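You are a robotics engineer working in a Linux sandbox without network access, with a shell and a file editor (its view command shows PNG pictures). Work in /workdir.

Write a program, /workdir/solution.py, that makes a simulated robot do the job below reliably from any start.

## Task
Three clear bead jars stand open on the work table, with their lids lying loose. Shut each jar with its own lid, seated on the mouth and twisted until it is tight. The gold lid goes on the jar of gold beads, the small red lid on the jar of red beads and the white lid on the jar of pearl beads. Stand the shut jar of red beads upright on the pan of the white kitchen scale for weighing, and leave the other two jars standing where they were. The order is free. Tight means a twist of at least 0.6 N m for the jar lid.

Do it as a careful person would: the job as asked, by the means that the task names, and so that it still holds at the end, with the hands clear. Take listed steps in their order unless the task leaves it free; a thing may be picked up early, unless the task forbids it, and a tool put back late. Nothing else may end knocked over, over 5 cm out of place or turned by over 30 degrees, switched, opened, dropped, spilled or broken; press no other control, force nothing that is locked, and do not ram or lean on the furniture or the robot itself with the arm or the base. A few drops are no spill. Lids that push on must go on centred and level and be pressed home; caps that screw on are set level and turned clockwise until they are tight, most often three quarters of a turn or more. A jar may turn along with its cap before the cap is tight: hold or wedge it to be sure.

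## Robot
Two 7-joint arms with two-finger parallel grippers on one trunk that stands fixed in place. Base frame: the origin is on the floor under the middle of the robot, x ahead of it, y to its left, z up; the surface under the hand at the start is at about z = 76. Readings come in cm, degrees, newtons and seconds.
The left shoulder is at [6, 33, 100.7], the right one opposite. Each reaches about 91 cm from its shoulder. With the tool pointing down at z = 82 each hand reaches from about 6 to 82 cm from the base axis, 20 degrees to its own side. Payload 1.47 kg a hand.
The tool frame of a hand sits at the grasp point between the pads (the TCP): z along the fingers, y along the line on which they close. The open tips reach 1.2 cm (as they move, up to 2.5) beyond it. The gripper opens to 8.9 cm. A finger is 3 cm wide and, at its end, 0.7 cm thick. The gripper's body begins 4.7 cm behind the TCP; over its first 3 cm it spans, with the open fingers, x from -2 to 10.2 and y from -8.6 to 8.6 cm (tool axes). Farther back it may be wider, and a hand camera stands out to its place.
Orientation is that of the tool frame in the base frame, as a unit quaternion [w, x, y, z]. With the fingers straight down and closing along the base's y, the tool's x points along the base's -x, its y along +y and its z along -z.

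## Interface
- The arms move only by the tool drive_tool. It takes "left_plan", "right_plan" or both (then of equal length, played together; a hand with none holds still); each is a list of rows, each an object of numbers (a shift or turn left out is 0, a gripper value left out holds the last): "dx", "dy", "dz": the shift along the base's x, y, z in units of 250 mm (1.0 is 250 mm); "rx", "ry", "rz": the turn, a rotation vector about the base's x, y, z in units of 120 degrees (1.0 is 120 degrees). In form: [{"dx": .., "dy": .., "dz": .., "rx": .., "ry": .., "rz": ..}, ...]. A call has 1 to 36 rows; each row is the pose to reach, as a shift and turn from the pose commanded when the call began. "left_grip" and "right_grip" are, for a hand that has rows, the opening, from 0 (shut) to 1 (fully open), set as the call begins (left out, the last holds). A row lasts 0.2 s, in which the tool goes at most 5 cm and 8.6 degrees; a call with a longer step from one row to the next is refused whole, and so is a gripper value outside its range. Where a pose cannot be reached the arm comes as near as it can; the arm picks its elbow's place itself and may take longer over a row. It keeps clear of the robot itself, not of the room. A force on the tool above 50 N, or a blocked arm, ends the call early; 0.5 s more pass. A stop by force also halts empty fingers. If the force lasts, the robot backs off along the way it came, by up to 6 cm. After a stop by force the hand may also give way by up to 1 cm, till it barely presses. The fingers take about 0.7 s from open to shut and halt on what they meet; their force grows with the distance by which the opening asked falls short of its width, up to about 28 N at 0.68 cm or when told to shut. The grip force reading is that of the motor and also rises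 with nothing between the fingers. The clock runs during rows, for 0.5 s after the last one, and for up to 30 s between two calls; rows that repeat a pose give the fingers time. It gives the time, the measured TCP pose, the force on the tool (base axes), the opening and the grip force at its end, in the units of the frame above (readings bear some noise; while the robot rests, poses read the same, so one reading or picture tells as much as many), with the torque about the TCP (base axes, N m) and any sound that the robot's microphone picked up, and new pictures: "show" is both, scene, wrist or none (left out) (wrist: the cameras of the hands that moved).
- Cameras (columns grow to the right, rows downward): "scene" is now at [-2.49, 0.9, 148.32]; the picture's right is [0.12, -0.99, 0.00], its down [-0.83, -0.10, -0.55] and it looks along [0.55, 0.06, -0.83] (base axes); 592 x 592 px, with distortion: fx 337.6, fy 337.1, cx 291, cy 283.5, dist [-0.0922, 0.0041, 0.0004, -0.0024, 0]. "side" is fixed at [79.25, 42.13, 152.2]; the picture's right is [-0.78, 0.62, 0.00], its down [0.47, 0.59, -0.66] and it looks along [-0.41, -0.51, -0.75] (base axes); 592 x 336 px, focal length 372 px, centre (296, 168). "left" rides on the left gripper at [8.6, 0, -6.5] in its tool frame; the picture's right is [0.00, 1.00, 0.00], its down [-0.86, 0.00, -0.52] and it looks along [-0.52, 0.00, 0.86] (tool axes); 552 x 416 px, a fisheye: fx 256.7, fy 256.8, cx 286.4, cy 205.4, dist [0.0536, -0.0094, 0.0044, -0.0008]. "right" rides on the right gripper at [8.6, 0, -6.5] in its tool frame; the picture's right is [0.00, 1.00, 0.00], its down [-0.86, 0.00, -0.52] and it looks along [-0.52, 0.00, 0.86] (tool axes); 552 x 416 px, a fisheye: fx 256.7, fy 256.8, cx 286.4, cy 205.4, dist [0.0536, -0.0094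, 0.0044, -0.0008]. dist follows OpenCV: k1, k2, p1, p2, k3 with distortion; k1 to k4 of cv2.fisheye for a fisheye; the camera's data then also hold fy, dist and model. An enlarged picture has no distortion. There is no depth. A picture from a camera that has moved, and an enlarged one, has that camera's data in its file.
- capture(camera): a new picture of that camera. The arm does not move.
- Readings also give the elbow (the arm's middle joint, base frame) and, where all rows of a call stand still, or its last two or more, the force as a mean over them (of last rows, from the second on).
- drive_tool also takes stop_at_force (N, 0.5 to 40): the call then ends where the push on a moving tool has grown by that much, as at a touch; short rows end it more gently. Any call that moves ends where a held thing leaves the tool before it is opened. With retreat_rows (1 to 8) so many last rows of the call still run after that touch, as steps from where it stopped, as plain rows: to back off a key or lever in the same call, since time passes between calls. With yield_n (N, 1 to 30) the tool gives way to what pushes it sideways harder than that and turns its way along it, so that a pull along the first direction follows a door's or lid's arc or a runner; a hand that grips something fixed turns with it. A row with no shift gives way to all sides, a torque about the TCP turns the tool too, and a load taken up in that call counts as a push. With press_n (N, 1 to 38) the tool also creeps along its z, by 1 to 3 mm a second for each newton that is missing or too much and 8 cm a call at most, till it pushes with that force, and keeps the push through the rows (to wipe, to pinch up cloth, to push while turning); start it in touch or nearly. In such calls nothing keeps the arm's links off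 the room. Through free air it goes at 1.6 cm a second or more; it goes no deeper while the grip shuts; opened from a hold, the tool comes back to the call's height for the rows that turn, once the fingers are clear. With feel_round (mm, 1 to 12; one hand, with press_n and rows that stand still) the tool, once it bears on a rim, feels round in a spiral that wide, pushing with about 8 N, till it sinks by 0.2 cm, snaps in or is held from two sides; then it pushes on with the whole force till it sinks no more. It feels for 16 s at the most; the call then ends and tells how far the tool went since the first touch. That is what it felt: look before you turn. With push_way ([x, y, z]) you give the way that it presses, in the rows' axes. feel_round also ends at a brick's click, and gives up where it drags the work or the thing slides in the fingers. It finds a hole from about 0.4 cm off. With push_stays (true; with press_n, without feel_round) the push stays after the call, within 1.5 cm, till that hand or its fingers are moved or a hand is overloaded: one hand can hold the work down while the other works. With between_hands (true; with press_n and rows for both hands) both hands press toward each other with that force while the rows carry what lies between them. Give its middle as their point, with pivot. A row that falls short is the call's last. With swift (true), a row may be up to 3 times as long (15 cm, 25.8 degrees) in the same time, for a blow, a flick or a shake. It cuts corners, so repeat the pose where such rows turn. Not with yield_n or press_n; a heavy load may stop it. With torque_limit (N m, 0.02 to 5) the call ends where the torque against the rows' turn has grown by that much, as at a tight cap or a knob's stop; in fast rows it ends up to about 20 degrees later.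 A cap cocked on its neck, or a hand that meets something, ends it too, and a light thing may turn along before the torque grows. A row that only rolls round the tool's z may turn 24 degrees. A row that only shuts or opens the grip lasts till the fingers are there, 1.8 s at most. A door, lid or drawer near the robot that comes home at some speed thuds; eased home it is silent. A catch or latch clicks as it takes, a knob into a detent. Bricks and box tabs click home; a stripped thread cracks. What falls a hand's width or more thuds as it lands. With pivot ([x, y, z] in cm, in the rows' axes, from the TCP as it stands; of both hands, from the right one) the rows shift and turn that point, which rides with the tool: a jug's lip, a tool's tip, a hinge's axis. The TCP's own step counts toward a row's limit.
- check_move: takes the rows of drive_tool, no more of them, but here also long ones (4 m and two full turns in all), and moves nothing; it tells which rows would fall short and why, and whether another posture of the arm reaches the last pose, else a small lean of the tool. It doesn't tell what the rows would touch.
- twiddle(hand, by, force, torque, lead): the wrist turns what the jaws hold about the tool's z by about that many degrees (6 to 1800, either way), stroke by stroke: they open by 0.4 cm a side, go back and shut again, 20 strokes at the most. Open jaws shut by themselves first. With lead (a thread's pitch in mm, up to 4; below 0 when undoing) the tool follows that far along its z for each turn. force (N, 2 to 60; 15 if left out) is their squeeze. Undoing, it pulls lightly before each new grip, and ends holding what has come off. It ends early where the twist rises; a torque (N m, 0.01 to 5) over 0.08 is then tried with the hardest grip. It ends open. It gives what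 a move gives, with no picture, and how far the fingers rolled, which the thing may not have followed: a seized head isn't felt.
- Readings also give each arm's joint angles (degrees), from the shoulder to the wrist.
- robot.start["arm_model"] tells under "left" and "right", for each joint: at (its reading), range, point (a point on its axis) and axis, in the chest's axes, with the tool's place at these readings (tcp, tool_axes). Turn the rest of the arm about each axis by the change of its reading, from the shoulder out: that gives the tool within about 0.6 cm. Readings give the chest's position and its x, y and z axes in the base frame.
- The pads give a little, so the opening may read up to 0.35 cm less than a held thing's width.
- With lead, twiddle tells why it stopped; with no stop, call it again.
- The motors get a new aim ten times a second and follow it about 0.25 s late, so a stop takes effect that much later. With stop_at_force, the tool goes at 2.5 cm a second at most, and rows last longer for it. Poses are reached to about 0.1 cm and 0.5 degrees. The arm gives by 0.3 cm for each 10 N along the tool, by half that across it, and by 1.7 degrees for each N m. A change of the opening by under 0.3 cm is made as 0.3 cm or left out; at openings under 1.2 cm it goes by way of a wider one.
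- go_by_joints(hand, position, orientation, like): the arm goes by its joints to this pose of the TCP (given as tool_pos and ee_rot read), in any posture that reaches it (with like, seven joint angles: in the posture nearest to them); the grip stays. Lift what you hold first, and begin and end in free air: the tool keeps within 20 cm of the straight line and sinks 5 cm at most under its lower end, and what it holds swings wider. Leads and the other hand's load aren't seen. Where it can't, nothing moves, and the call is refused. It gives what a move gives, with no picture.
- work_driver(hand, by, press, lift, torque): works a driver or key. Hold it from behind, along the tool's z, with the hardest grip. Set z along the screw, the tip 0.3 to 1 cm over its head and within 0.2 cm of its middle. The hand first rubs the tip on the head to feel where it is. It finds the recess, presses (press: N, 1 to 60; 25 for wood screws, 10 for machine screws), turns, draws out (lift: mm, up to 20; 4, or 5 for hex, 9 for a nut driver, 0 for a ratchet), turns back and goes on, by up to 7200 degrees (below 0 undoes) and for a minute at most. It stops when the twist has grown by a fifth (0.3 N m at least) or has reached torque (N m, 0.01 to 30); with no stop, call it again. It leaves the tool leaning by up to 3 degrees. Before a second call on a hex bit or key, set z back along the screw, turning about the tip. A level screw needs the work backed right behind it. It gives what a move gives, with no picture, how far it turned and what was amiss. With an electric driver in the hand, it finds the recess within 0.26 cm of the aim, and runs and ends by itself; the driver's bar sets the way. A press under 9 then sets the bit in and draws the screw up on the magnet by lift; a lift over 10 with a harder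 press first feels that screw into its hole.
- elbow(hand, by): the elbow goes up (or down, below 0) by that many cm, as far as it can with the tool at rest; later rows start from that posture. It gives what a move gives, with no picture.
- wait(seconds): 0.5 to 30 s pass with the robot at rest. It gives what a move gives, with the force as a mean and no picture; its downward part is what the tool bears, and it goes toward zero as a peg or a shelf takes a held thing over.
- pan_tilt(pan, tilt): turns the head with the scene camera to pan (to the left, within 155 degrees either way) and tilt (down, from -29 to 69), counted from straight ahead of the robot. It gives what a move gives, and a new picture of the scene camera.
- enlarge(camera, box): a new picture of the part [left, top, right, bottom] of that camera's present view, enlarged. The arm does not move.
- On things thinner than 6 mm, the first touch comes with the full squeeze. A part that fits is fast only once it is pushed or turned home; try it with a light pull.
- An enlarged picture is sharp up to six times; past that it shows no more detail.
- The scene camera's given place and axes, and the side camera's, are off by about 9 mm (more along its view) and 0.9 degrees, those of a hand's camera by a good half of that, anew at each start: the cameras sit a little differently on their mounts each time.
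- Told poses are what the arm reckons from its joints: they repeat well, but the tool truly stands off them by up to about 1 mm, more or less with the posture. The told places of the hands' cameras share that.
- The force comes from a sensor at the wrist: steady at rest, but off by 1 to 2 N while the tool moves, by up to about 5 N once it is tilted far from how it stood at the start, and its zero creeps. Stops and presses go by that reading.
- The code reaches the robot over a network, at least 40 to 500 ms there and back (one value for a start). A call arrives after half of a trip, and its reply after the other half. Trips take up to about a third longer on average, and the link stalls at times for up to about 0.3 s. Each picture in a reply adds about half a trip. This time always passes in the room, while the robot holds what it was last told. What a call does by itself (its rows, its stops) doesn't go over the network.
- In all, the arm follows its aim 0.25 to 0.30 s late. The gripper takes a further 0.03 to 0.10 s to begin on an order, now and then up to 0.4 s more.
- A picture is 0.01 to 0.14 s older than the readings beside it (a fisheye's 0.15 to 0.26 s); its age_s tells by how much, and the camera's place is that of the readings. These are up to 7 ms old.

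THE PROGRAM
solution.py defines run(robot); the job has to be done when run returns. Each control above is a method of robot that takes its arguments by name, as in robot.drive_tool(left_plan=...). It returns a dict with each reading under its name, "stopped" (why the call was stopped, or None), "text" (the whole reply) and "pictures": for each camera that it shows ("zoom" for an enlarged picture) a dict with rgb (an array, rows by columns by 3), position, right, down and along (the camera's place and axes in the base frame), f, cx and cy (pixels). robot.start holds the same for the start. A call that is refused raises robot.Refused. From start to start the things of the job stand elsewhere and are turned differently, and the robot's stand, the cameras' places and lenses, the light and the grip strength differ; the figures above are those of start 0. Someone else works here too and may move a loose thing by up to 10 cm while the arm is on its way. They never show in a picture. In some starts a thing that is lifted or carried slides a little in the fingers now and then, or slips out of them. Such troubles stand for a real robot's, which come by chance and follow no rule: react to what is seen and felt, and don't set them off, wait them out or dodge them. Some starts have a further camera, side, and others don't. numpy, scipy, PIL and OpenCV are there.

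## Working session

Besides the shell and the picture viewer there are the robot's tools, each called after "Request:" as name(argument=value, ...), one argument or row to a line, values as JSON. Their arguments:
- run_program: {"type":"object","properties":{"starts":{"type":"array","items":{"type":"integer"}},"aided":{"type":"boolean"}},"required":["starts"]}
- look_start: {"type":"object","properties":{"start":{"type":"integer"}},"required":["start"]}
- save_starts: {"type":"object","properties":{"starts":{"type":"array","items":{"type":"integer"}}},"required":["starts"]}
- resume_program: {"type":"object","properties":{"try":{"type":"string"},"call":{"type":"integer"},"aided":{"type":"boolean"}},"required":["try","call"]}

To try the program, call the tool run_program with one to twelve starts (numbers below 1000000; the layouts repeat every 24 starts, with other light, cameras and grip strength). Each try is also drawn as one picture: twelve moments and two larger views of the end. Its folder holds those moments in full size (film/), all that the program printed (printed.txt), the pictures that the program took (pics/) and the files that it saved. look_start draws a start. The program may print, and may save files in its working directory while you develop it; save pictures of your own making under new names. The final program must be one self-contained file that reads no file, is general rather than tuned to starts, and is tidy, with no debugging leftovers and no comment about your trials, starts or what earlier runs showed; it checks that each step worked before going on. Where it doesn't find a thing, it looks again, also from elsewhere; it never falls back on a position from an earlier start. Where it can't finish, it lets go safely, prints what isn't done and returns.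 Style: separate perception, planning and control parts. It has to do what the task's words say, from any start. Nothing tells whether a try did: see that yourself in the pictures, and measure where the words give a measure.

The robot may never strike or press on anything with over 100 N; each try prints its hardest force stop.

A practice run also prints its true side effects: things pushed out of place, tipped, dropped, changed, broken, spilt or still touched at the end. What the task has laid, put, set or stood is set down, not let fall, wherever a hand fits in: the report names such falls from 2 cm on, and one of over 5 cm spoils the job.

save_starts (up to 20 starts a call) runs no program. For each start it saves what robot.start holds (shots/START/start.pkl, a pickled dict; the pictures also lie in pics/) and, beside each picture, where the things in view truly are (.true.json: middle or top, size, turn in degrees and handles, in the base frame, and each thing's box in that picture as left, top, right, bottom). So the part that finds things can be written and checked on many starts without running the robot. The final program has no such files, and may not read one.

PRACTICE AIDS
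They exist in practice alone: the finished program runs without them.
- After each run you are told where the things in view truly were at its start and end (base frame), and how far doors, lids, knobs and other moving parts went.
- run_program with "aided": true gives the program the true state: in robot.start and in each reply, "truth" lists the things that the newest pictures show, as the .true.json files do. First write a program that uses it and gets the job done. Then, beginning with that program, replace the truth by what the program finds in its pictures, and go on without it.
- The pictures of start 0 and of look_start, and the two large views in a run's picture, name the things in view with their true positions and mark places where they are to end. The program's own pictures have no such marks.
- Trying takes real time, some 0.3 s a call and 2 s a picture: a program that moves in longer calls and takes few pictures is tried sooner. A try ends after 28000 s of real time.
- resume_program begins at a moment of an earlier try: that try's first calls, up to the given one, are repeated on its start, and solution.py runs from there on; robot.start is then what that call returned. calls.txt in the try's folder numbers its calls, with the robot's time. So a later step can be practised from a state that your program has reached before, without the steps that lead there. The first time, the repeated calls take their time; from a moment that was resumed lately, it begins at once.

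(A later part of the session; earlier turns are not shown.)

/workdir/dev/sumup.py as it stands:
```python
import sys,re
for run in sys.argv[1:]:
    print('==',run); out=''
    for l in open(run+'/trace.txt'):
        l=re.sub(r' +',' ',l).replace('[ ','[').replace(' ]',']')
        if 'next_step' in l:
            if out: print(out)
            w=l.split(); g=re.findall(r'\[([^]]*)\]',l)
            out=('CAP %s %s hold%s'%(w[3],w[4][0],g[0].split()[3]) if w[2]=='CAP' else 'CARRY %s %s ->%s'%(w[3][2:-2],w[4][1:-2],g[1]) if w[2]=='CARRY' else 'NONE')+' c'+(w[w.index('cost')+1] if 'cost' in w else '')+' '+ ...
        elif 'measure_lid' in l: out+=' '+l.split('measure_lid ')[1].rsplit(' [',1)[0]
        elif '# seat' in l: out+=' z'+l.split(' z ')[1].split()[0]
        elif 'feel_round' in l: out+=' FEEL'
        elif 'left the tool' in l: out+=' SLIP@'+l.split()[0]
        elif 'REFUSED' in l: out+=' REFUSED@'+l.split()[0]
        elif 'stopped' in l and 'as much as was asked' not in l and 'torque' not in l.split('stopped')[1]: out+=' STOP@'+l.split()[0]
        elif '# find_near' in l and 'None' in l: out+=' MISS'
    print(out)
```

Request:
run_program(
  starts=[100,101,102,103,104,105,106,107,108,109,110,111],
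)

```text
start 100: the program ran to its end; ended at 604 s after 313 calls; force stops 0; side effects: none; picture: runs/023_start100/film.png
truly, at the start (base frame, cm): gold bead jar middle [43.6, 13.5, 80.4], turned -145.0 degrees; red bead jar middle [47.4, 0.3, 80.4], turned -166.0 degrees; pearl bead jar middle [65.7, 11.3, 80.4], turned -39.0 degrees; kitchen scale pan top [55.8, -22.0, 77.8], turned -90.0 degrees; jar lid middle [51.0, 19.0, 76.6], turned -90.0 degrees; kitchen scale tare button middle [47.3, -26.2, 77.9], slid to -0.0 (shut 0.0, open 0.2); jar lid middle [62.0, 31.0, 76.6], turned -90.0 degrees; kitchen scale middle [54.0, -22.0, 76.9], turned -90.0 degrees
truly, at the end (base frame, cm): gold bead jar middle [43.1, 13.7, 80.4], turned -163.0 degrees; red bead jar middle [55.6, -21.8, 82.2], turned -166.0 degrees; pearl bead jar middle [65.9, 11.2, 80.4], turned -39.0 degrees; kitchen scale pan top [55.8, -22.0, 77.8], turned -90.0 degrees; kitchen scale tare button middle [47.3, -26.2, 77.9], slid to -0.0 (shut 0.0, open 0.2); jar lid middle [55.6, -21.8, 86.3], turned 92.0 degrees; jar lid middle [43.1, 13.7, 84.5], turned -15.0 degrees; kitchen scale middle [54.0, -22.0, 76.9], turned -90.0 degrees
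truly, parts that move: kitchen scale tare button slides from 0 (shut) to 2 (open) mm: -0 at the start, -0 to -0 on the way, -0 at the end; upper front lock turns from 0 (shut) to 80 (open) degrees: -0 at the start, -0 to -0 on the way, -0 at the end; lower front lock turns from 0 (shut) to 80 (open) degrees: -0 at the start, -0 to -0 on the way, -0 at the end; front leg section slides from 0 (shut) to 150 (open) mm: -0 at the start, -0 to -0 on the way, -0 at the end; front tripod leg turns from -1 (shut) to 16 (open) degrees: -0 at the start, -0 to -0 on the way, -0 at the end; front leg foot section slides from 0 (shut) to 150 (open) mm: -0 at the start, -0 to -0 on the way, -0 at the end; front leg brace turns from -2 (shut) to 60 (open) degrees: 0 at the start, 0 to 0 on the way, 0 at the end; winder spindle turns from 0 (shut) to 360 (open) degrees: 0 at the start, 0 to 0 on the way, 0 at the end
The white lid is on: turned 272 degrees, to 0.85 N m.
The gold lid is on: turned 294 degrees, to 1.11 N m.
The red lid is on: turned 273 degrees, to 1.01 N m.
All three jars are shut, and the red one is on the scale.

start 101: the program ran to its end; ended at 549 s after 299 calls; force stops 0; side effects: none; picture: runs/023_start101/film.png
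truly, at the start (base frame, cm): gold bead jar middle [64.7, 15.6, 80.4], turned -130.0 degrees; red bead jar middle [55.6, -4.3, 80.4], turned 93.0 degrees; pearl bead jar middle [65.0, 0.6, 80.4], turned -15.0 degrees; kitchen scale pan top [60.8, -22.0, 77.8], turned -90.0 degrees; kitchen scale tare button middle [52.3, -26.2, 77.9], slid to -0.0 (shut 0.0, open 0.2); kitchen scale middle [59.0, -22.0, 76.9], turned -90.0 degrees; jar lid middle [56.0, 19.0, 76.6], turned -90.0 degrees
truly, at the end (base frame, cm): gold bead jar middle [64.5, 15.4, 80.4], turned -146.0 degrees; red bead jar middle [60.8, -21.8, 82.2], turned 92.0 degrees; pearl bead jar middle [65.0, 0.6, 80.4], turned -16.0 degrees; kitchen scale pan top [60.8, -22.0, 77.8], turned -90.0 degrees; kitchen scale tare button middle [52.3, -26.2, 77.9], slid to -0.0 (shut 0.0, open 0.2); jar lid middle [60.8, -21.8, 86.3], turned -1.0 degrees; kitchen scale middle [59.0, -22.0, 76.9], turned -90.0 degrees
truly, parts that move: kitchen scale tare button slides from 0 (shut) to 2 (open) mm: -0 at the start, -0 to -0 on the way, -0 at the end; upper front lock turns from 0 (shut) to 80 (open) degrees: -0 at the start, -0 to -0 on the way, -0 at the end; lower front lock turns from 0 (shut) to 80 (open) degrees: -0 at the start, -0 to -0 on the way, -0 at the end; front leg section slides from 0 (shut) to 150 (open) mm: -0 at the start, -0 to -0 on the way, -0 at the end; front leg foot section slides from 0 (shut) to 150 (open) mm: -0 at the start, -0 to -0 on the way, -0 at the end; front tripod leg turns from -1 (shut) to 16 (open) degrees: -0 at the start, -0 to -0 on the way, -0 at the end; front leg brace turns from -2 (shut) to 60 (open) degrees: 0 at the start, 0 to 0 on the way, 0 at the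 end
The gold lid is on: turned 293 degrees, to 1.13 N m.
The white lid is on: turned 272 degrees, to 0.94 N m.
The red lid is on: turned 272 degrees, to 0.73 N m.
All three jars are shut, and the red one is on the scale.

start 102: the program ran to its end; ended at 524 s after 276 calls; force stops 0; side effects: none; picture: runs/023_start102/film.png
truly, at the start (base frame, cm): gold bead jar middle [58.4, 11.9, 80.4], turned 43.0 degrees; red bead jar middle [41.9, -13.2, 80.4], turned 119.0 degrees; pearl bead jar middle [45.2, -4.9, 80.4], turned -79.0 degrees; kitchen scale pan top [45.8, -27.0, 77.8], turned -90.0 degrees; jar lid middle [41.0, 14.0, 76.6], turned -90.0 degrees; kitchen scale tare button middle [37.3, -31.2, 77.9], slid to -0.0 (shut 0.0, open 0.2); kitchen scale middle [44.0, -27.0, 76.9], turned -90.0 degrees; jar lid middle [52.0, 26.0, 76.6], turned -90.0 degrees; jar lid middle [62.0, -21.0, 76.6], turned -90.0 degrees
truly, at the end (base frame, cm): gold bead jar middle [58.0, 12.0, 80.4], turned 34.0 degrees; red bead jar middle [45.8, -27.0, 82.2], turned 116.0 degrees; pearl bead jar middle [45.3, -5.0, 80.4], turned -79.0 degrees; kitchen scale pan top [45.8, -27.0, 77.8], turned -90.0 degrees; jar lid middle [45.8, -27.0, 86.3], turned -17.0 degrees; kitchen scale tare button middle [37.3, -31.2, 77.9], slid to -0.0 (shut 0.0, open 0.2); kitchen scale middle [44.0, -27.0, 76.9], turned -90.0 degrees; teal floss reel middle [64.0, 45.5, 78.6], turned -90.0 degrees; beading thread middle [61.1, -42.5, 76.0]; pencil middle [62.5, -53.0, 76.4], turned -84.0 degrees; threaded needle middle [61.5, -30.0, 76.0], turned -82.0 degrees; teal floss middle [66.1, 37.0, 76.1]; needle stand middle [68.0, -37.0, 78.1], turned -90.0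 degrees; winder spindle middle [70.0, 54.0, 78.4], turned to 0.0 degrees (shut 0.0, open 360.0)
truly, parts that move: kitchen scale tare button slides from 0 (shut) to 2 (open) mm: -0 at the start, -0 to -0 on the way, -0 at the end; winder spindle turns from 0 (shut) to 360 (open) degrees: 0 at the start, 0 to 0 on the way, 0 at the end; upper front lock turns from 0 (shut) to 80 (open) degrees: -0 at the start, -0 to -0 on the way, -0 at the end; front tripod leg turns from -1 (shut) to 16 (open) degrees: -0 at the start, -0 to -0 on the way, -0 at the end; lower front lock turns from 0 (shut) to 80 (open) degrees: -0 at the start, -0 to -0 on the way, -0 at the end; front leg foot section slides from 0 (shut) to 150 (open) mm: -0 at the start, -0 to -0 on the way, -0 at the end; front leg section slides from 0 (shut) to 150 (open) mm: -0 at the start, -0 to -0 on the way, -0 at the end; pan head turns from 0 (shut) to 90 (open) degrees: -0 at the start, -0 to -0 on the way, -0 at the end
The red lid is on: turned 289 degrees, to 0.80 N m.
The white lid is on: turned 273 degrees, to 0.76 N m.
The gold lid is on: turned 283 degrees, to 1.11 N m.
All three jars are shut, and the red one is on the scale.

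start 103: the program ran to its end; ended at 743 s after 402 calls; force stops 0; side effects: red jar tipped; picture: runs/023_start103/film.png
truly, at the start (base frame, cm): gold bead jar middle [74.3, 25.0, 80.4], turned -81.0 degrees; red bead jar middle [46.3, -2.9, 80.4], turned -62.0 degrees; pearl bead jar middle [66.8, -0.4, 80.4], turned 8.0 degrees; kitchen scale pan top [55.8, -27.0, 77.8], turned -90.0 degrees; kitchen scale tare button middle [47.3, -31.2, 77.9], slid to -0.0 (shut 0.0, open 0.2); kitchen scale middle [54.0, -27.0, 76.9], turned -90.0 degrees; jar lid middle [72.0, -21.0, 76.6], turned -90.0 degrees; jar lid middle [51.0, 14.0, 76.6], turned -90.0 degrees
truly, at the end (base frame, cm): gold bead jar middle [74.3, 25.0, 80.4], turned -86.0 degrees; red bead jar middle [55.5, -18.6, 79.4], turned -135.0 degrees; pearl bead jar middle [66.8, -0.4, 80.4], turned 8.0 degrees; kitchen scale pan top [55.9, -28.7, 77.8], turned -84.0 degrees; kitchen scale tare button middle [47.9, -33.8, 77.9], slid to -0.0 (shut 0.0, open 0.2); kitchen scale middle [54.1, -28.9, 76.9], turned -84.0 degrees; jar lid middle [58.2, -21.6, 80.1], turned -99.0 degrees; beading thread middle [71.1, -42.5, 76.0]
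truly, parts that move: kitchen scale tare button slides from 0 (shut) to 2 (open) mm: -0 at the start, -0 to -0 on the way, -0 at the end; upper front lock turns from 0 (shut) to 80 (open) degrees: -0 at the start, -0 to -0 on the way, -0 at the end; lower front lock turns from 0 (shut) to 80 (open) degrees: -0 at the start, -0 to -0 on the way, -0 at the end; front leg section slides from 0 (shut) to 150 (open) mm: -0 at the start, -0 to -0 on the way, -0 at the end; front tripod leg turns from -1 (shut) to 16 (open) degrees: -0 at the start, -0 to -0 on the way, -0 at the end; front leg foot section slides from 0 (shut) to 150 (open) mm: -0 at the start, -0 to -0 on the way, -0 at the end; front leg brace turns from -2 (shut) to 60 (open) degrees: 0 at the start, 0 to 0 on the way, 0 at the end; winder spindle turns from 0 (shut) to 360 (open) degrees: 0 at the start, 0 to 0 on the way, 0 at the end
The white lid is on: turned 272 degrees, to 0.74 N m.
The red lid is on: turned 273 degrees, to 1.06 N m.
Looking again, as the red jar has left the fingers.
The gold lid is on: turned 274 degrees, to 1.11 N m.
Not done: the jar of red beads isn't on the scale.

start 104: the program ran to its end; ended at 947 s after 505 calls; force stops 0; side effects: none; picture: runs/023_start104/film.png
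truly, at the start (base frame, cm): gold bead jar middle [79.6, 17.9, 80.4], turned 149.0 degrees; red bead jar middle [60.2, -1.4, 80.4], turned 101.0 degrees; pearl bead jar middle [48.5, -1.0, 80.4], turned 83.0 degrees; kitchen scale pan top [50.8, -22.0, 77.8], turned -90.0 degrees; jar lid middle [46.0, 19.0, 76.6], turned -90.0 degrees; kitchen scale middle [49.0, -22.0, 76.9], turned -90.0 degrees; kitchen scale tare button middle [42.3, -26.2, 77.9], slid to -0.0 (shut 0.0, open 0.2); jar lid middle [57.0, 31.0, 76.6], turned -90.0 degrees; jar lid middle [67.0, -16.0, 76.6], turned -90.0 degrees; needle stand middle [73.0, -32.0, 78.1], turned -90.0 degrees
truly, at the end (base frame, cm): gold bead jar middle [79.6, 17.8, 80.4], turned 149.0 degrees; red bead jar middle [50.9, -22.0, 82.2], turned 99.0 degrees; pearl bead jar middle [48.3, -0.8, 80.4], turned 82.0 degrees; kitchen scale pan top [50.8, -22.0, 77.8], turned -90.0 degrees; jar lid middle [50.9, -22.0, 86.3], turned -2.0 degrees; kitchen scale tare button middle [42.3, -26.2, 77.9], slid to -0.0 (shut 0.0, open 0.2); kitchen scale middle [49.0, -22.0, 76.9], turned -90.0 degrees; teal floss reel middle [69.0, 50.5, 78.6], turned -90.0 degrees; pencil middle [67.5, -48.0, 76.4], turned -84.0 degrees; beading thread middle [66.1, -37.5, 76.0]; teal floss middle [71.1, 42.0, 76.1]
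truly, parts that move: kitchen scale tare button slides from 0 (shut) to 2 (open) mm: -0 at the start, -0 to -0 on the way, -0 at the end; upper front lock turns from 0 (shut) to 80 (open) degrees: -0 at the start, -0 to -0 on the way, -0 at the end; front tripod leg turns from -1 (shut) to 16 (open) degrees: -0 at the start, -0 to -0 on the way, -0 at the end; front leg section slides from 0 (shut) to 150 (open) mm: -0 at the start, -0 to -0 on the way, -0 at the end; front leg foot section slides from 0 (shut) to 150 (open) mm: -0 at the start, -0 to -0 on the way, -0 at the end; lower front lock turns from 0 (shut) to 80 (open) degrees: -0 at the start, -0 to -0 on the way, -0 at the end; front leg brace turns from -2 (shut) to 60 (open) degrees: 0 at the start, 0 to 0 on the way, 0 at the end; tilt lock knob turns from 0 (shut) to 120 (open) degrees: 0 at the start, 0 to 0 on the way, 0 at the end
The red lid is on: turned 273 degrees, to 0.72 N m.
Looking again, as the lid doesn't go over the jar's neck.
Looking again, as the left hand was held up.
Looking again, as the lid doesn't go over the jar's neck.
The white lid is on: turned 272 degrees, to 0.92 N m.
The gold lid is on: turned 272 degrees, to 1.12 N m.
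All three jars are shut, and the red one is on the scale.

start 105: the program ran to its end; ended at 729 s after 385 calls; force stops 0; side effects: none; picture: runs/023_start105/film.png
truly, at the start (base frame, cm): gold bead jar middle [50.6, 19.1, 80.4], turned -33.0 degrees; red bead jar middle [76.5, -17.4, 80.4], turned 71.0 degrees; pearl bead jar middle [68.4, -5.0, 80.4], turned -128.0 degrees; kitchen scale pan top [60.8, -32.0, 77.8], turned -90.0 degrees; jar lid middle [56.0, 9.0, 76.6], turned -90.0 degrees; kitchen scale tare button middle [52.3, -36.2, 77.9], slid to -0.0 (shut 0.0, open 0.2); kitchen scale middle [59.0, -32.0, 76.9], turned -90.0 degrees; jar lid middle [67.0, 21.0, 76.6], turned -90.0 degrees
truly, at the end (base frame, cm): gold bead jar middle [50.6, 19.2, 80.4], turned -32.0 degrees; red bead jar middle [60.5, -31.9, 82.2], turned 71.0 degrees; pearl bead jar middle [67.8, -4.9, 80.4], turned -132.0 degrees; kitchen scale pan top [60.8, -32.0, 77.8], turned -90.0 degrees; jar lid middle [60.5, -31.9, 86.3], turned 0.0 degrees; kitchen scale tare button middle [52.3, -36.2, 77.9], slid to -0.0 (shut 0.0, open 0.2); jar lid middle [50.6, 19.2, 84.5], turned 0.0 degrees; kitchen scale middle [59.0, -32.0, 76.9], turned -90.0 degrees
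truly, parts that move: kitchen scale tare button slides from 0 (shut) to 2 (open) mm: -0 at the start, -0 to -0 on the way, -0 at the end; upper front lock turns from 0 (shut) to 80 (open) degrees: -0 at the start, -0 to -0 on the way, -0 at the end; lower front lock turns from 0 (shut) to 80 (open) degrees: -0 at the start, -0 to -0 on the way, -0 at the end; front leg section slides from 0 (shut) to 150 (open) mm: -0 at the start, -0 to -0 on the way, -0 at the end; front leg foot section slides from 0 (shut) to 150 (open) mm: -0 at the start, -0 to -0 on the way, -0 at the end; front tripod leg turns from -1 (shut) to 16 (open) degrees: -0 at the start, -0 to -0 on the way, -0 at the end; winder spindle turns from 0 (shut) to 360 (open) degrees: 0 at the start, 0 to 0 on the way, 0 at the end; front leg brace turns from -2 (shut) to 60 (open) degrees: 0 at the start, 0 to 0 on the way, 0 at the end
The gold lid is on: turned 274 degrees, to 1.13 N m.
Looking again, as the right hand was held up.
Looking again, as the right hand was held up.
The white lid is on: turned 273 degrees, to 0.79 N m.
The red lid is on: turned 272 degrees, to 0.94 N m.
All three jars are shut, and the red one is on the scale.

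start 106: the program ran to its end; ended at 572 s after 304 calls; force stops 0; side effects: none; picture: runs/023_start106/film.png
truly, at the start (base frame, cm): gold bead jar middle [59.4, 23.7, 80.4], turned -41.0 degrees; red bead jar middle [77.8, 5.1, 80.4], turned 174.0 degrees; pearl bead jar middle [66.4, 7.5, 80.4], turned -146.0 degrees; kitchen scale pan top [60.8, -27.0, 77.8], turned -90.0 degrees; jar lid middle [56.0, 14.0, 76.6], turned -90.0 degrees; kitchen scale tare button middle [52.3, -31.2, 77.9], slid to -0.0 (shut 0.0, open 0.2); kitchen scale middle [59.0, -27.0, 76.9], turned -90.0 degrees; jar lid middle [67.0, 26.0, 76.6], turned -90.0 degrees
truly, at the end (base frame, cm): gold bead jar middle [59.3, 23.8, 80.4], turned -46.0 degrees; red bead jar middle [60.8, -26.8, 82.2], turned 174.0 degrees; pearl bead jar middle [66.4, 7.5, 80.4], turned -146.0 degrees; kitchen scale pan top [60.8, -27.0, 77.8], turned -90.0 degrees; kitchen scale tare button middle [52.3, -31.2, 77.9], slid to -0.0 (shut 0.0, open 0.2); jar lid middle [60.8, -26.8, 86.3], turned 70.0 degrees; jar lid middle [59.3, 23.8, 84.5], turned 6.0 degrees; kitchen scale middle [59.0, -27.0, 76.9], turned -90.0 degrees
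truly, parts that move: kitchen scale tare button slides from 0 (shut) to 2 (open) mm: -0 at the start, -0 to -0 on the way, -0 at the end; upper front lock turns from 0 (shut) to 80 (open) degrees: -0 at the start, -0 to -0 on the way, -0 at the end; lower front lock turns from 0 (shut) to 80 (open) degrees: -0 at the start, -0 to -0 on the way, -0 at the end; front leg section slides from 0 (shut) to 150 (open) mm: -0 at the start, -0 to -0 on the way, -0 at the end; front leg foot section slides from 0 (shut) to 150 (open) mm: -0 at the start, -0 to -0 on the way, -0 at the end; front tripod leg turns from -1 (shut) to 16 (open) degrees: -0 at the start, -0 to -0 on the way, -0 at the end; front leg brace turns from -2 (shut) to 60 (open) degrees: 0 at the start, 0 to 0 on the way, 0 at the end; winder spindle turns from 0 (shut) to 360 (open) degrees: 0 at the start, 0 to 0 on the way, 0 at the end
The gold lid is on: turned 278 degrees, to 1.12 N m.
The white lid is on: turned 272 degrees, to 0.78 N m.
The red lid is on: turned 272 degrees, to 0.78 N m.
All three jars are shut, and the red one is on the scale.

start 107: the program ran to its end; ended at 653 s after 339 calls; force stops 0; side effects: none; picture: runs/023_start107/film.png
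truly, at the start (base frame, cm): gold bead jar middle [57.9, 25.0, 80.4], turned -62.0 degrees; red bead jar middle [80.9, -9.6, 80.4], turned -143.0 degrees; pearl bead jar middle [66.6, -9.5, 80.4], turned -23.0 degrees; kitchen scale pan top [65.8, -32.0, 77.8], turned -90.0 degrees; jar lid middle [61.0, 9.0, 76.6], turned -90.0 degrees; kitchen scale tare button middle [57.3, -36.2, 77.9], slid to -0.0 (shut 0.0, open 0.2); jar lid middle [72.0, 21.0, 76.6], turned -90.0 degrees; kitchen scale middle [64.0, -32.0, 76.9], turned -90.0 degrees
truly, at the end (base frame, cm): gold bead jar middle [57.8, 25.0, 80.4], turned -66.0 degrees; red bead jar middle [65.7, -31.8, 82.2], turned -142.0 degrees; pearl bead jar middle [66.6, -9.5, 80.4], turned -23.0 degrees; kitchen scale pan top [65.8, -32.0, 77.8], turned -90.0 degrees; kitchen scale tare button middle [57.3, -36.2, 77.9], slid to -0.0 (shut 0.0, open 0.2); jar lid middle [57.8, 25.0, 84.5], turned -3.0 degrees; jar lid middle [65.7, -31.8, 86.3], turned -59.0 degrees; kitchen scale middle [64.0, -32.0, 76.9], turned -90.0 degrees
truly, parts that move: kitchen scale tare button slides from 0 (shut) to 2 (open) mm: -0 at the start, -0 to -0 on the way, -0 at the end; upper front lock turns from 0 (shut) to 80 (open) degrees: -0 at the start, -0 to -0 on the way, -0 at the end; lower front lock turns from 0 (shut) to 80 (open) degrees: -0 at the start, -0 to -0 on the way, -0 at the end; front leg section slides from 0 (shut) to 150 (open) mm: -0 at the start, -0 to -0 on the way, -0 at the end; front leg foot section slides from 0 (shut) to 150 (open) mm: -0 at the start, -0 to -0 on the way, -0 at the end; front tripod leg turns from -1 (shut) to 16 (open) degrees: -0 at the start, -0 to -0 on the way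, -0 at the end; winder spindle turns from 0 (shut) to 360 (open) degrees: 0 at the start, 0 to 0 on the way, 0 at the end; front leg brace turns from -2 (shut) to 60 (open) degrees: 0 at the start, 0 to 0 on the way, 0 at the end
The gold lid is on: turned 277 degrees, to 1.13 N m.
The white lid is on: turned 273 degrees, to 0.93 N m.
The red lid is on: turned 272 degrees, to 0.78 N m.
All three jars are shut, and the red one is on the scale.

start 108: the program ran to its end; ended at 525 s after 315 calls; force stops 0; side effects: none; picture: runs/023_start108/film.png
truly, at the start (base frame, cm): gold bead jar middle [71.1, 9.7, 80.4], turned -142.0 degrees; red bead jar middle [72.9, -5.2, 80.4], turned -108.0 degrees; pearl bead jar middle [55.6, -4.8, 80.4], turned 173.0 degrees; kitchen scale pan top [50.8, -32.0, 77.8], turned -90.0 degrees; kitchen scale middle [49.0, -32.0, 76.9], turned -90.0 degrees; kitchen scale tare button middle [42.3, -36.2, 77.9], slid to -0.0 (shut 0.0, open 0.2); jar lid middle [46.0, 9.0, 76.6], turned -90.0 degrees; jar lid middle [57.0, 21.0, 76.6], turned -90.0 degrees; jar lid middle [67.0, -26.0, 76.6], turned -90.0 degrees; tassel floss middle [74.7, -14.7, 76.3]; tassel floss middle [75.0, -15.0, 76.3]; tassel floss middle [75.2, -15.3, 76.3]; tassel floss middle [75.5, -15.1, 76.3]; tassel floss middle [75.7, -15.6, 76.2]
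truly, at the end (base frame, cm): gold bead jar middle [70.9, 9.7, 80.4], turned -156.0 degrees; red bead jar middle [50.8, -31.9, 82.2], turned -99.0 degrees; pearl bead jar middle [55.6, -4.8, 80.4], turned 172.0 degrees; kitchen scale pan top [50.8, -32.0, 77.8], turned -90.0 degrees; jar lid middle [50.8, -31.9, 86.3], turned 10.0 degrees; kitchen scale tare button middle [42.3, -36.2, 77.9], slid to -0.0 (shut 0.0, open 0.2); kitchen scale middle [49.0, -32.0, 76.9], turned -90.0 degrees; beading thread middle [66.1, -47.5, 76.0]; teal floss reel middle [69.0, 40.5, 78.6], turned -90.0 degrees; threaded needle middle [66.5, -35.0, 76.0], turned -82.0 degrees; pencil middle [67.5, -58.0, 76.4], turned -84.0 degrees
truly, parts that move: kitchen scale tare button slides from 0 (shut) to 2 (open) mm: -0 at the start, -0 to -0 on the way, -0 at the end; upper front lock turns from 0 (shut) to 80 (open) degrees: -0 at the start, -0 to -0 on the way, -0 at the end; lower front lock turns from 0 (shut) to 80 (open) degrees: -0 at the start, -0 to -0 on the way, -0 at the end; front leg section slides from 0 (shut) to 150 (open) mm: -0 at the start, -0 to -0 on the way, -0 at the end; front leg foot section slides from 0 (shut) to 150 (open) mm: -0 at the start, -0 to -0 on the way, -0 at the end; front tripod leg turns from -1 (shut) to 16 (open) degrees: -0 at the start, -0 to -0 on the way, -0 at the end; front leg brace turns from -2 (shut) to 60 (open) degrees: 0 at the start, 0 to 0 on the way, 0 at the end; pan head turns from 0 (shut) to 90 (open) degrees: -0 at the start, -0 to -0 on the way, -0 at the end
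The white lid is on: turned 272 degrees, to 0.73 N m.
The gold lid is on: turned 290 degrees, to 1.07 N m.
The red lid is on: turned 273 degrees, to 0.95 N m.
All three jars are shut, and the red one is on the scale.

start 109: the program ran to its end; ended at 628 s after 304 calls; force stops 0; side effects: none; picture: runs/023_start109/film.png
truly, at the start (base frame, cm): gold bead jar middle [49.4, 15.9, 80.4], turned -60.0 degrees; red bead jar middle [81.7, -11.4, 80.5], turned 21.0 degrees; pearl bead jar middle [63.9, 8.3, 80.4], turned -153.0 degrees; kitchen scale pan top [55.8, -17.0, 77.8], turned -90.0 degrees; jar lid middle [51.0, 24.0, 76.6], turned -90.0 degrees; kitchen scale tare button middle [47.3, -21.2, 77.9], slid to -0.0 (shut 0.0, open 0.2); kitchen scale middle [54.0, -17.0, 76.9], turned -90.0 degrees; jar lid middle [62.0, 36.0, 76.6], turned -90.0 degrees; jar lid middle [72.0, -11.0, 76.6], turned -90.0 degrees; beading thread middle [71.1, -32.5, 76.0]
truly, at the end (base frame, cm): gold bead jar middle [49.3, 15.7, 80.4], turned -66.0 degrees; red bead jar middle [56.0, -16.9, 82.2], turned 19.0 degrees; pearl bead jar middle [64.1, 8.2, 80.4], turned -155.0 degrees; kitchen scale pan top [55.8, -17.0, 77.8], turned -90.0 degrees; kitchen scale tare button middle [47.3, -21.2, 77.9], slid to -0.0 (shut 0.0, open 0.2); jar lid middle [49.3, 15.7, 84.5], turned -3.0 degrees; jar lid middle [56.0, -16.9, 86.3], turned -71.0 degrees; black stop bead middle [69.6, -42.5, 76.2], turned 90.0 degrees; kitchen scale middle [54.0, -17.0, 76.9], turned -90.0 degrees
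truly, parts that move: kitchen scale tare button slides from 0 (shut) to 2 (open) mm: -0 at the start, -0 to -0 on the way, -0 at the end; upper front lock turns from 0 (shut) to 80 (open) degrees: -0 at the start, -0 to -0 on the way, -0 at the end; front leg section slides from 0 (shut) to 150 (open) mm: -0 at the start, -0 to -0 on the way, -0 at the end; lower front lock turns from 0 (shut) to 80 (open) degrees: -0 at the start, -0 to -0 on the way, -0 at the end; front tripod leg turns from -1 (shut) to 16 (open) degrees: -0 at the start, -0 to -0 on the way, -0 at the end; front leg foot section slides from 0 (shut) to 150 (open) mm: -0 at the start, -0 to -0 on the way, -0 at the end; winder spindle turns from 0 (shut) to 360 (open) degrees: 0 at the start, 0 to 0 on the way, 0 at the end
The gold lid is on: turned 275 degrees, to 1.13 N m.
The white lid is on: turned 274 degrees, to 0.95 N m.
The red lid is on: turned 271 degrees, to 0.73 N m.
All three jars are shut, and the red one is on the scale.

start 110: the program ran to its end; ended at 524 s after 284 calls; force stops 0; side effects: none; picture: runs/023_start110/film.png
truly, at the start (base frame, cm): gold bead jar middle [67.3, 6.1, 80.4], turned 154.0 degrees; red bead jar middle [49.6, -9.5, 80.4], turned 35.0 degrees; pearl bead jar middle [55.8, 2.5, 80.4], turned -10.0 degrees; kitchen scale pan top [55.8, -22.0, 77.8], turned -90.0 degrees; kitchen scale tare button middle [47.3, -26.2, 77.9], slid to -0.0 (shut 0.0, open 0.2); kitchen scale middle [54.0, -22.0, 76.9], turned -90.0 degrees; jar lid middle [51.0, 19.0, 76.6], turned -90.0 degrees; jar lid middle [62.0, 31.0, 76.6], turned -90.0 degrees; jar lid middle [72.0, -16.0, 76.6], turned -90.0 degrees
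truly, at the end (base frame, cm): gold bead jar middle [67.3, 6.1, 80.4], turned 153.0 degrees; red bead jar middle [55.7, -21.9, 82.2], turned 34.0 degrees; pearl bead jar middle [55.7, 2.3, 80.4], turned -11.0 degrees; kitchen scale pan top [55.8, -22.0, 77.8], turned -90.0 degrees; kitchen scale tare button middle [47.3, -26.2, 77.9], slid to -0.0 (shut 0.0, open 0.2); jar lid middle [55.7, -21.9, 86.3], turned 0.0 degrees; kitchen scale middle [54.0, -22.0, 76.9], turned -90.0 degrees
truly, parts that move: kitchen scale tare button slides from 0 (shut) to 2 (open) mm: -0 at the start, -0 to -0 on the way, -0 at the end; upper front lock turns from 0 (shut) to 80 (open) degrees: -0 at the start, -0 to -0 on the way, -0 at the end; lower front lock turns from 0 (shut) to 80 (open) degrees: -0 at the start, -0 to -0 on the way, -0 at the end; front leg section slides from 0 (shut) to 150 (open) mm: -0 at the start, -0 to -0 on the way, -0 at the end; front tripod leg turns from -1 (shut) to 16 (open) degrees: -0 at the start, -0 to -0 on the way, -0 at the end; front leg foot section slides from 0 (shut) to 150 (open) mm: -0 at the start, -0 to -0 on the way, -0 at the end; front leg brace turns from -2 (shut) to 60 (open) degrees: 0 at the start, 0 to 0 on the way, 0 at the end
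The white lid is on: turned 272 degrees, to 0.86 N m.
The gold lid is on: turned 272 degrees, to 1.12 N m.
The red lid is on: turned 272 degrees, to 0.73 N m.
All three jars are shut, and the red one is on the scale.

start 111: the program ran to its end; ended at 563 s after 303 calls; force stops 0; side effects: none; picture: runs/023_start111/film.png
truly, at the start (base frame, cm): gold bead jar middle [64.2, 0.9, 80.4], turned -36.0 degrees; red bead jar middle [77.4, -18.2, 80.4], turned 97.0 degrees; pearl bead jar middle [67.0, -9.5, 80.4], turned -102.0 degrees; kitchen scale pan top [60.8, -32.0, 77.8], turned -90.0 degrees; jar lid middle [56.0, 9.0, 76.6], turned -90.0 degrees; kitchen scale tare button middle [52.3, -36.2, 77.9], slid to -0.0 (shut 0.0, open 0.2); kitchen scale middle [59.0, -32.0, 76.9], turned -90.0 degrees; jar lid middle [67.0, 21.0, 76.6], turned -90.0 degrees
truly, at the end (base frame, cm): gold bead jar middle [64.2, 0.8, 80.4], turned -37.0 degrees; red bead jar middle [60.7, -32.1, 82.2], turned 95.0 degrees; pearl bead jar middle [67.0, -9.6, 80.4], turned -103.0 degrees; kitchen scale pan top [60.8, -32.0, 77.8], turned -90.0 degrees; kitchen scale tare button middle [52.3, -36.2, 77.9], slid to -0.0 (shut 0.0, open 0.2); jar lid middle [60.7, -32.1, 86.3], turned -1.0 degrees; kitchen scale middle [59.0, -32.0, 76.9], turned -90.0 degrees
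truly, parts that move: kitchen scale tare button slides from 0 (shut) to 2 (open) mm: -0 at the start, -0 to -0 on the way, -0 at the end; upper front lock turns from 0 (shut) to 80 (open) degrees: -0 at the start, -0 to -0 on the way, -0 at the end; lower front lock turns from 0 (shut) to 80 (open) degrees: -0 at the start, -0 to -0 on the way, -0 at the end; front leg section slides from 0 (shut) to 150 (open) mm: -0 at the start, -0 to -0 on the way, -0 at the end; front leg foot section slides from 0 (shut) to 150 (open) mm: -0 at the start, -0 to -0 on the way, -0 at the end; front tripod leg turns from -1 (shut) to 16 (open) degrees: -0 at the start, -0 to -0 on the way, -0 at the end; winder spindle turns from 0 (shut) to 360 (open) degrees: 0 at the start, 0 to 0 on the way, 0 at the end
The gold lid is on: turned 272 degrees, to 1.12 N m.
The white lid is on: turned 272 degrees, to 0.76 N m.
The red lid is on: turned 272 degrees, to 0.84 N m.
All three jars are shut, and the red one is on the scale.
```

```bash
cd /workdir && python3 dev/sumup.py runs/023_start10[345] | cut -c1-400; grep -n "CARRY ('jar', 'red')" runs/023_start103/trace.txt | cut -c1-200; awk '/CARRY \(.jar., .red.\)/{f=1} f{print; n++} n>24{exit}' runs/023_start103/trace.txt | sed -e 's/  */ /g' | cut -c1-260
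```

```text
== runs/023_start103
CAP white l hold70. c2.7 [1.5s] [-0.15 -0.45 10.76] [-0.01 -0.04 9.42] z86.74 [0.06 -0.04 9.11]
CAP red r hold-130. c5.5 [0.7s] [0.06 0.19 10.82] [-0.01 0.03 9.51] z86.72 [0.06 0.14 9.24]
CARRY jar red ->55.62 -27.08 77.8 c1.3 [0.6s]
CARRY jar gold ->69. 14. 76. c1.0 [1.6s]
CAP gold l hold-10. c2.5 [0.4s] [-0.13 -0.07 10.74] [0.01 -0.02 9.34] z86.72 [-0.02 -0.01 9.07]
CARRY jar gold ->74.26 25.05 76. c1.0 [0.3s]
NONE c [0.0s]
NONE c [0.0s]
== runs/023_start104
CAP red r hold-100. c1.7 [1.4s] [-0.08 0.2 10.82] [0.03 0.14 9.54] z86.77 [0.02 0.23 9.28]
CAP white l hold-40. c2.2 [0.6s] None None None None [-0.09 0.08 10.77] None None None
CAP white l hold-40. c2.2 [0.6s] None FEEL None None FEEL None
CAP white l hold-40. c2.1 [0.7s] None None None None None None None None
CAP white l hold-40. c2.1 [0.7s] None [-0.02 -0.03 9.37] z86.70 [-0.09 0.08 9.19]
CARRY jar red ->50.88 -22.02 77.8 c1.2 [0.5s]
CARRY jar gold ->72. 23. 76. c10.6 [2.0s]
CAP gold l hold20. c3.1 [0.5s] [-0.02 -0.17 10.83] [0. -0.02 9.46] z86.72 [-0.01 -0.06 9.12]
CARRY jar gold ->79.59 17.75 76. c10.8 [1.3s]
NONE c [0.0s]
== runs/023_start105
CAP gold l hold-10. c1.7 [1.6s] [-0.3 -0.01 10.84] [-0.04 0.01 9.49] z86.69 [-0.16 0.05 9.27]
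CAP white r hold-90. c4.4 [0.8s]
CAP white r hold-90. c11.0 [0.8s]
CAP white r hold-100. c2.1 [0.7s] [-0.08 -0.34 10.71] [0.04 0.17 9.47] z86.76 [0.04 0.17 9.19]
CARRY jar red ->66. -19. 76. c5.2 [7.5s]
CARRY lid red ->72. -28. 76. c1.0 [8.2s]
CAP red r hold0. c1.9 [0.4s] [0.4 -0.08 10.73] [-0.09 -0. 9.47] z86.71 [-0.25 -0. 9.32]
CARRY jar red ->60.5 -31.84 77.8 c1.0 [0.4s]
NONE c [0.0s]
217:  # next_step CARRY ('jar', 'red') right grip [ 46.4  -2.9  82.3 -50.   90. ] goal [ 55.62 -27.08  77.8 ] cost 1.3 lift 3.0 [0.6s]
 # next_step CARRY ('jar', 'red') right grip [ 46.4 -2.9 82.3 -50. 90. ] goal [ 55.62 -27.08 77.8 ] cost 1.3 lift 3.0 [0.6s]
184 t332.4 go_by r 0 {} [ 46.48 -2.89 98.02 -49.8 90.01] F [-0.1, 0.3, -0.1] T [-0.06, 0.02, 0.01] w 5.66 0.1 q [ 36 6 1 107 0 67 86] | o [38.0, 47.04, 106.01] [-0.4, -0.3, 0.3] 
185 t334.2 drive r 6 {'right_grip': 0.82} [ 46.42 -2.89 90.94 -49.8 90.01] F [0.2, 0.1, 0.3] T [-0.03, 0.05, 0.0] w 7.33 0.1 q [ 36 10 1 114 0 56 87] | o [38.0, 47.04, 106.01] [-0.3, -0.4, 0.3] 
186 capture right []
 # find_near ('jar', 'red') [46.38 -3.16 76. ] believed [46.4 -2.9 76. ] [0.1s]
187 enlarge scene 
188 enlarge scene 
 # find_things jr[46.24 -3.02 76. ] jg[74.33 24.98 76. ] lg[62.01 25.92 76. ] [2.5s]
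189 t341.2 drive r 18 {'stop_at_force': 7} [ 46.4 -3.14 82.27 -49.8 90.01] F [0.4, 0.3, 0.1] T [-0.06, 0.08, 0.02] w 7.33 0.1 q [ 35 18 1 120 0 43 87] | o [38.0, 47.04, 106.01] [-0.4, -0.3, 0.3] 
190 t342.8 drive r 1 {'right_grip': 0.0} [ 46.36 -3.15 82.28 -49.9 89.74] F [0.0, 0.3, 0.1] T [-0.08, 0.06, 0.01] w 5.26 28.4 q [ 36 18 1 120 -1 42 87] | o [38.0, 47.04, 106.01] [-0.5, -0.2, 0.3] 
191 t344.2 drive r 4 {} [ 46.42 -3.16 85.34 -49.9 89.74] F [0.1, 0.0, -1.2] T [-0.03, 0.04, 0.01] w 5.26 27.7 q [ 36 14 1 119 -1 47 87] | o [38.0, 47.04, 106.01] [-0.3, -0.2, 0.3] 
192 t348.7 drive r 19 {} [ 55.59 -26.99 85.26 -50.06 90.25] F [-0.2, 2.7, 0.8] T [0.16, 0.13, -0.09] w 4.49 26.0 q [ 15 14 -9 120 4 47 54] | o [37.99, 47.05, 106.01] [-0.3, -0.2, 0.3] 
193 t349.9 drive r 1 {'right_grip': 0.82} [ 55.6 -27.07 85.24 -50.05 89.95] F [0.2, 0.2, 0.2] T [-0.05, 0.06, 0.01] w 7.29 0.0 q [ 16 14 -9 119 3 47 55] | o [38.0, 47.04, 106.01] [-0.3, -0.3, 0.3] 
194 t351.9 drive r 7 {} [ 55.65 -27.1 98. -50.05 89.95] F [0.2, -0.1, -0.1] T [-0.02, 0.05, 0.01] w 7.29 0.1 q [ 16 5 -9 108 1 66 56] | o [38.01, 47.04, 106.01] [-0.3, -0.4, 0.2] 
195 t356.3 go_by r 0 {} [ 37.98 -47.02 106.02 99.98 89.76] F [0.3, -0.1, 0.2] T [-0.02, 0.06, 0.01] w 7.29 0.1 q [ -22 -25 -2 126 0 79 -123] | o [38.0, 47.04, 106.01] [-0.4, -0.4, 0.4] 
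196 enlarge scene 
197 enlarge scene 
198 t358.4 go_by l 0 {} [ 48.04 15.93 100.04 -175.19 90.22] F [-0.5, -0.2, 0.7] T [0.03, -0.06, 0.0] w 7.33 0.0 q [ 19 -4 3 116 0 68 -153] | o [37.97, -47.04, 106.02] [0.3, -0.1, 0.1] 
199 wait []
200 capture left []
201 t363.0 go_by l 0 {} [ 59.96 8.03 100.01 -50.05 90.26] F [-0.3, -0.3, 0.3] T [0.03, -0.05, 0.0] w 7.33 0.1 q [ 26 24 -2 79 1 77 -26] | o [38.0, -47.01, 106.02] [0.4, 0.2, -0.3] 
202 wait []
203 capture left []
204 t367.6 go_by l 0 {} [ 57.99 21.97 100.02 94.94 89.92] F [-0.6, -0.2, 0.1] T [0.04, -0.08, 0.0] w 7.33 0.2 q [ 15 11 -3 98 1 71 107] | o [38.0, -47.0, 106.02] [0.3, 0.2, -0.1] 
205 wait []
```

View /workdir/runs/023_start103/film.png

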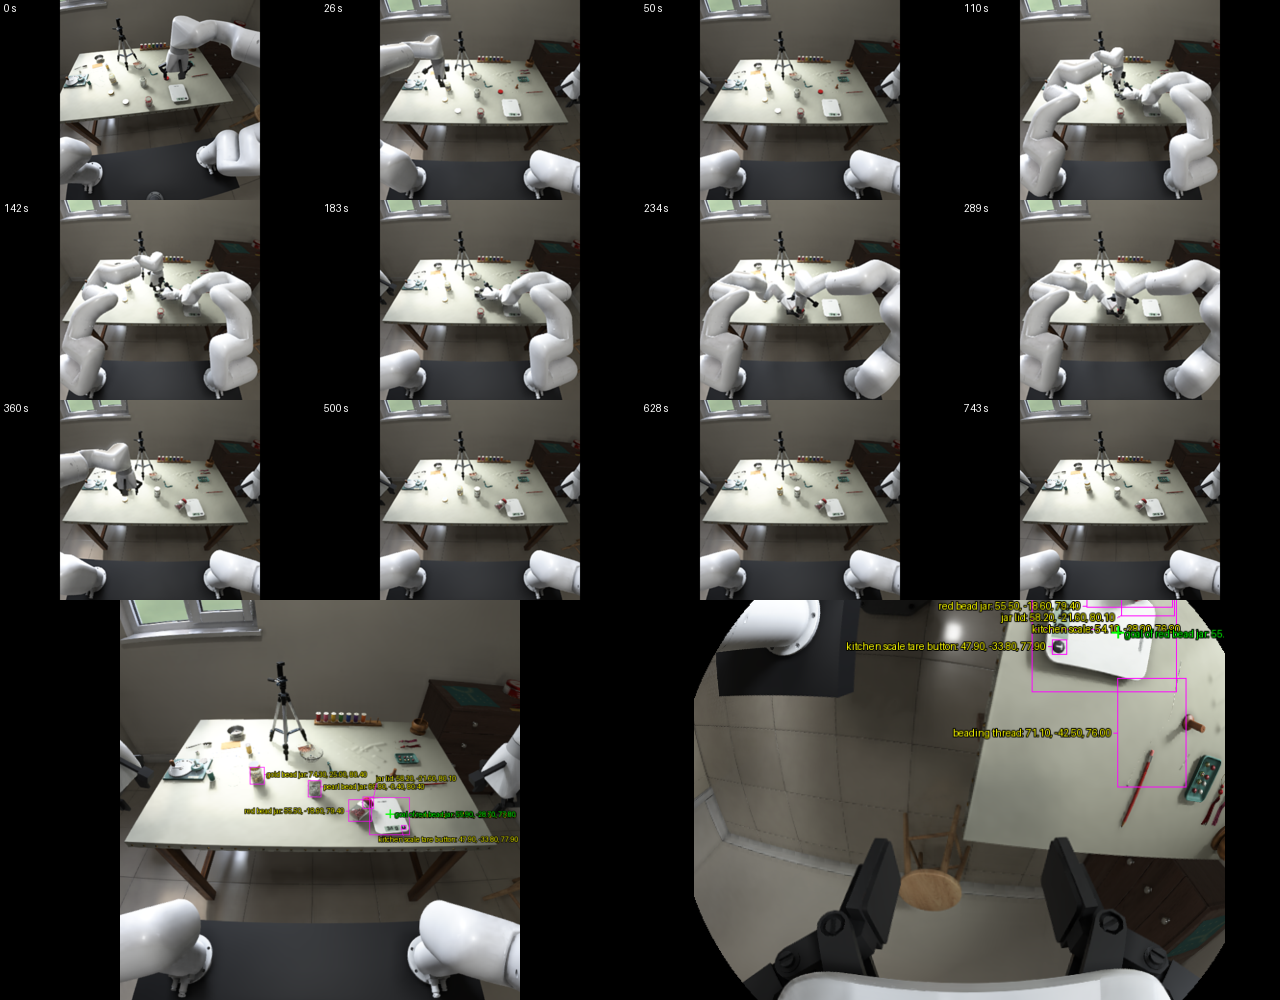

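```bash
cd /workdir && awk '/CAP white/{f=1} f{print; n++} n>52{exit}' runs/023_start104/trace.txt | sed -e 's/  */ /g' -e 's/ q \[[^]]*\]//' -e 's/| o .*\] \(.*\)$/\1/' | cut -c1-200 | tail -38
```

```text
 # find_near ('lid', 'white') [46.11 18.93 76. ] believed [46.08 18.9 76. ] [0.1s]
111 enlarge scene 
112 enlarge scene 
 # find_things jg[79.59 17.84 76. ] lg[57.04 30.88 76. ] [2.1s]
113 t211.2 drive l 24 {'stop_at_force': 7} [ 46.09 18.91 78.57 -70.05 90.03] F [0.1, 0.0, -0.2] T [-0.03, 0.02, -0.01] w 6.41 0.0 
114 t212.9 drive l 1 {'left_grip': 0.0} [ 46.06 18.92 78.55 -70.05 90.03] F [0.2, 0.0, -0.2] T [-0.02, 0.02, 0.0] w 4.54 28.0 
115 t215.9 drive l 12 {} [ 46.09 18.95 89.61 -70.05 90.03] F [0.1, -0.1, -0.5] T [0.0, 0.01, 0.0] w 4.54 27.9 
116 t219.8 drive l 17 {} [ 48.63 -1.07 89.61 -39.88 89.97] F [0.5, 0.2, -0.3] T [-0.04, 0.07, 0.0] w 4.46 26.3 
117 t221.2 drive l 3 {'stop_at_force': 6} [ 48.55 -1.08 88.09 -39.99 89.97] F [0.1, 0.0, -0.2] T [-0.02, 0.02, 0.0] w 4.46 26.9 
118 capture right []
 # fit_outline lid [48.49 -1.09 86.78] 0.34 from [48.53 -1.09 86.83] [0.3s]
 # measure_lid None [0.3s]
119 t222.4 drive l 1 {} [ 48.52 -0.96 87.68 -39.88 89.97] F [0.1, 0.1, -0.5] T [-0.03, 0.01, 0.0] w 4.46 26.7 
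120 t224.4 drive l 7 {'stop_at_force': 3} [ 48.55 -1.07 86.74 -39.99 90.04] F [0.3, -0.1, 0.2] T [-0.05, 0.08, 0.0] w 4.46 26.7 stopped in row 7 (left hand): the force on the tool changed by as much a
121 capture right []
 # fit_outline lid [48.49 -1.05 85.41] 0.32 from [48.5 -1.02 85.37] [0.3s]
 # measure_lid None [0.4s]
122 t226.2 drive l 4 {} [ 48.52 -1.09 88.07 -39.99 90.07] F [0.1, 0.1, -0.2] T [-0.03, 0.02, 0.0] w 4.46 26.6 
123 t227.2 drive l 2 {'stop_at_force': 6} [ 48.55 -0.97 88.09 -39.99 90.07] F [0.1, -0.1, -0.3] T [0.01, 0.01, -0.01] w 4.46 26.3 
124 capture right []
 # fit_outline lid [48.47 -0.97 86.8 ] 0.34 from [48.53 -0.99 86.83] [0.3s]
 # measure_lid None [0.3s]
125 t228.4 drive l 1 {} [ 48.52 -0.96 87.67 -39.99 90.07] F [0.2, 0.1, -0.1] T [-0.03, 0.03, 0.0] w 4.46 27.4 
126 t230.4 drive l 7 {'stop_at_force': 3} [ 48.55 -1.01 86.73 -39.99 89.96] F [0.0, -0.3, -0.1] T [-0.07, 0.0, 0.0] w 4.46 27.1 stopped in row 7 (left hand): the force on the tool changed by as much a
127 capture right []
 # fit_outline lid [48.48 -1.01 85.42] 0.33 from [48.51 -1.02 85.37] [0.3s]
 # measure_lid None [0.3s]
128 t232.2 drive l 4 {} [ 48.52 -0.97 88.12 -39.99 90.07] F [0.1, 0.2, -0.3] T [-0.04, 0.03, -0.01] w 4.46 26.3 
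129 t233.2 drive l 2 {'stop_at_force': 6} [ 48.51 -0.96 88.07 -39.99 90.07] F [0.1, 0.1, -0.2] T [-0.02, 0.03, -0.01] w 4.46 26.3 
130 capture right []
 # fit_outline lid [48.43 -0.96 86.78] 0.36 from [48.5 -0.98 86.8 ] [0.3s]
 # measure_lid [-0.09 0.08 10.77] [0.3s]
131 t234.4 drive l 1 {} [ 48.53 -0.97 87.63 -39.99 90.07] F [0.2, -0.1, 0.1] T [-0.01, 0.03, 0.0] w 4.46 26.9 
132 t236.3 drive l 7 {'stop_at_force': 3} [ 48.56 -1.04 86.72 -39.99 90.07] F [0.2, -0.2, 0.3] T [-0.03, 0.03, 0.0] w 4.46 27.4 stopped in row 7 (left hand): the force on the tool changed by as much a
133 capture right []
 # fit_outline lid [48.48 -1.04 85.41] 0.33 from [48.51 -1.02 85.36] [0.3s]
 # measure_lid None [0.4s]
134 t238.1 drive l 4 {} [ 48.61 -0.97 88.1 -39.99 90.07] F [0.0, -0.2, -0.2] T [0.02, 0.0, -0.01] w 4.46 26.6 
```

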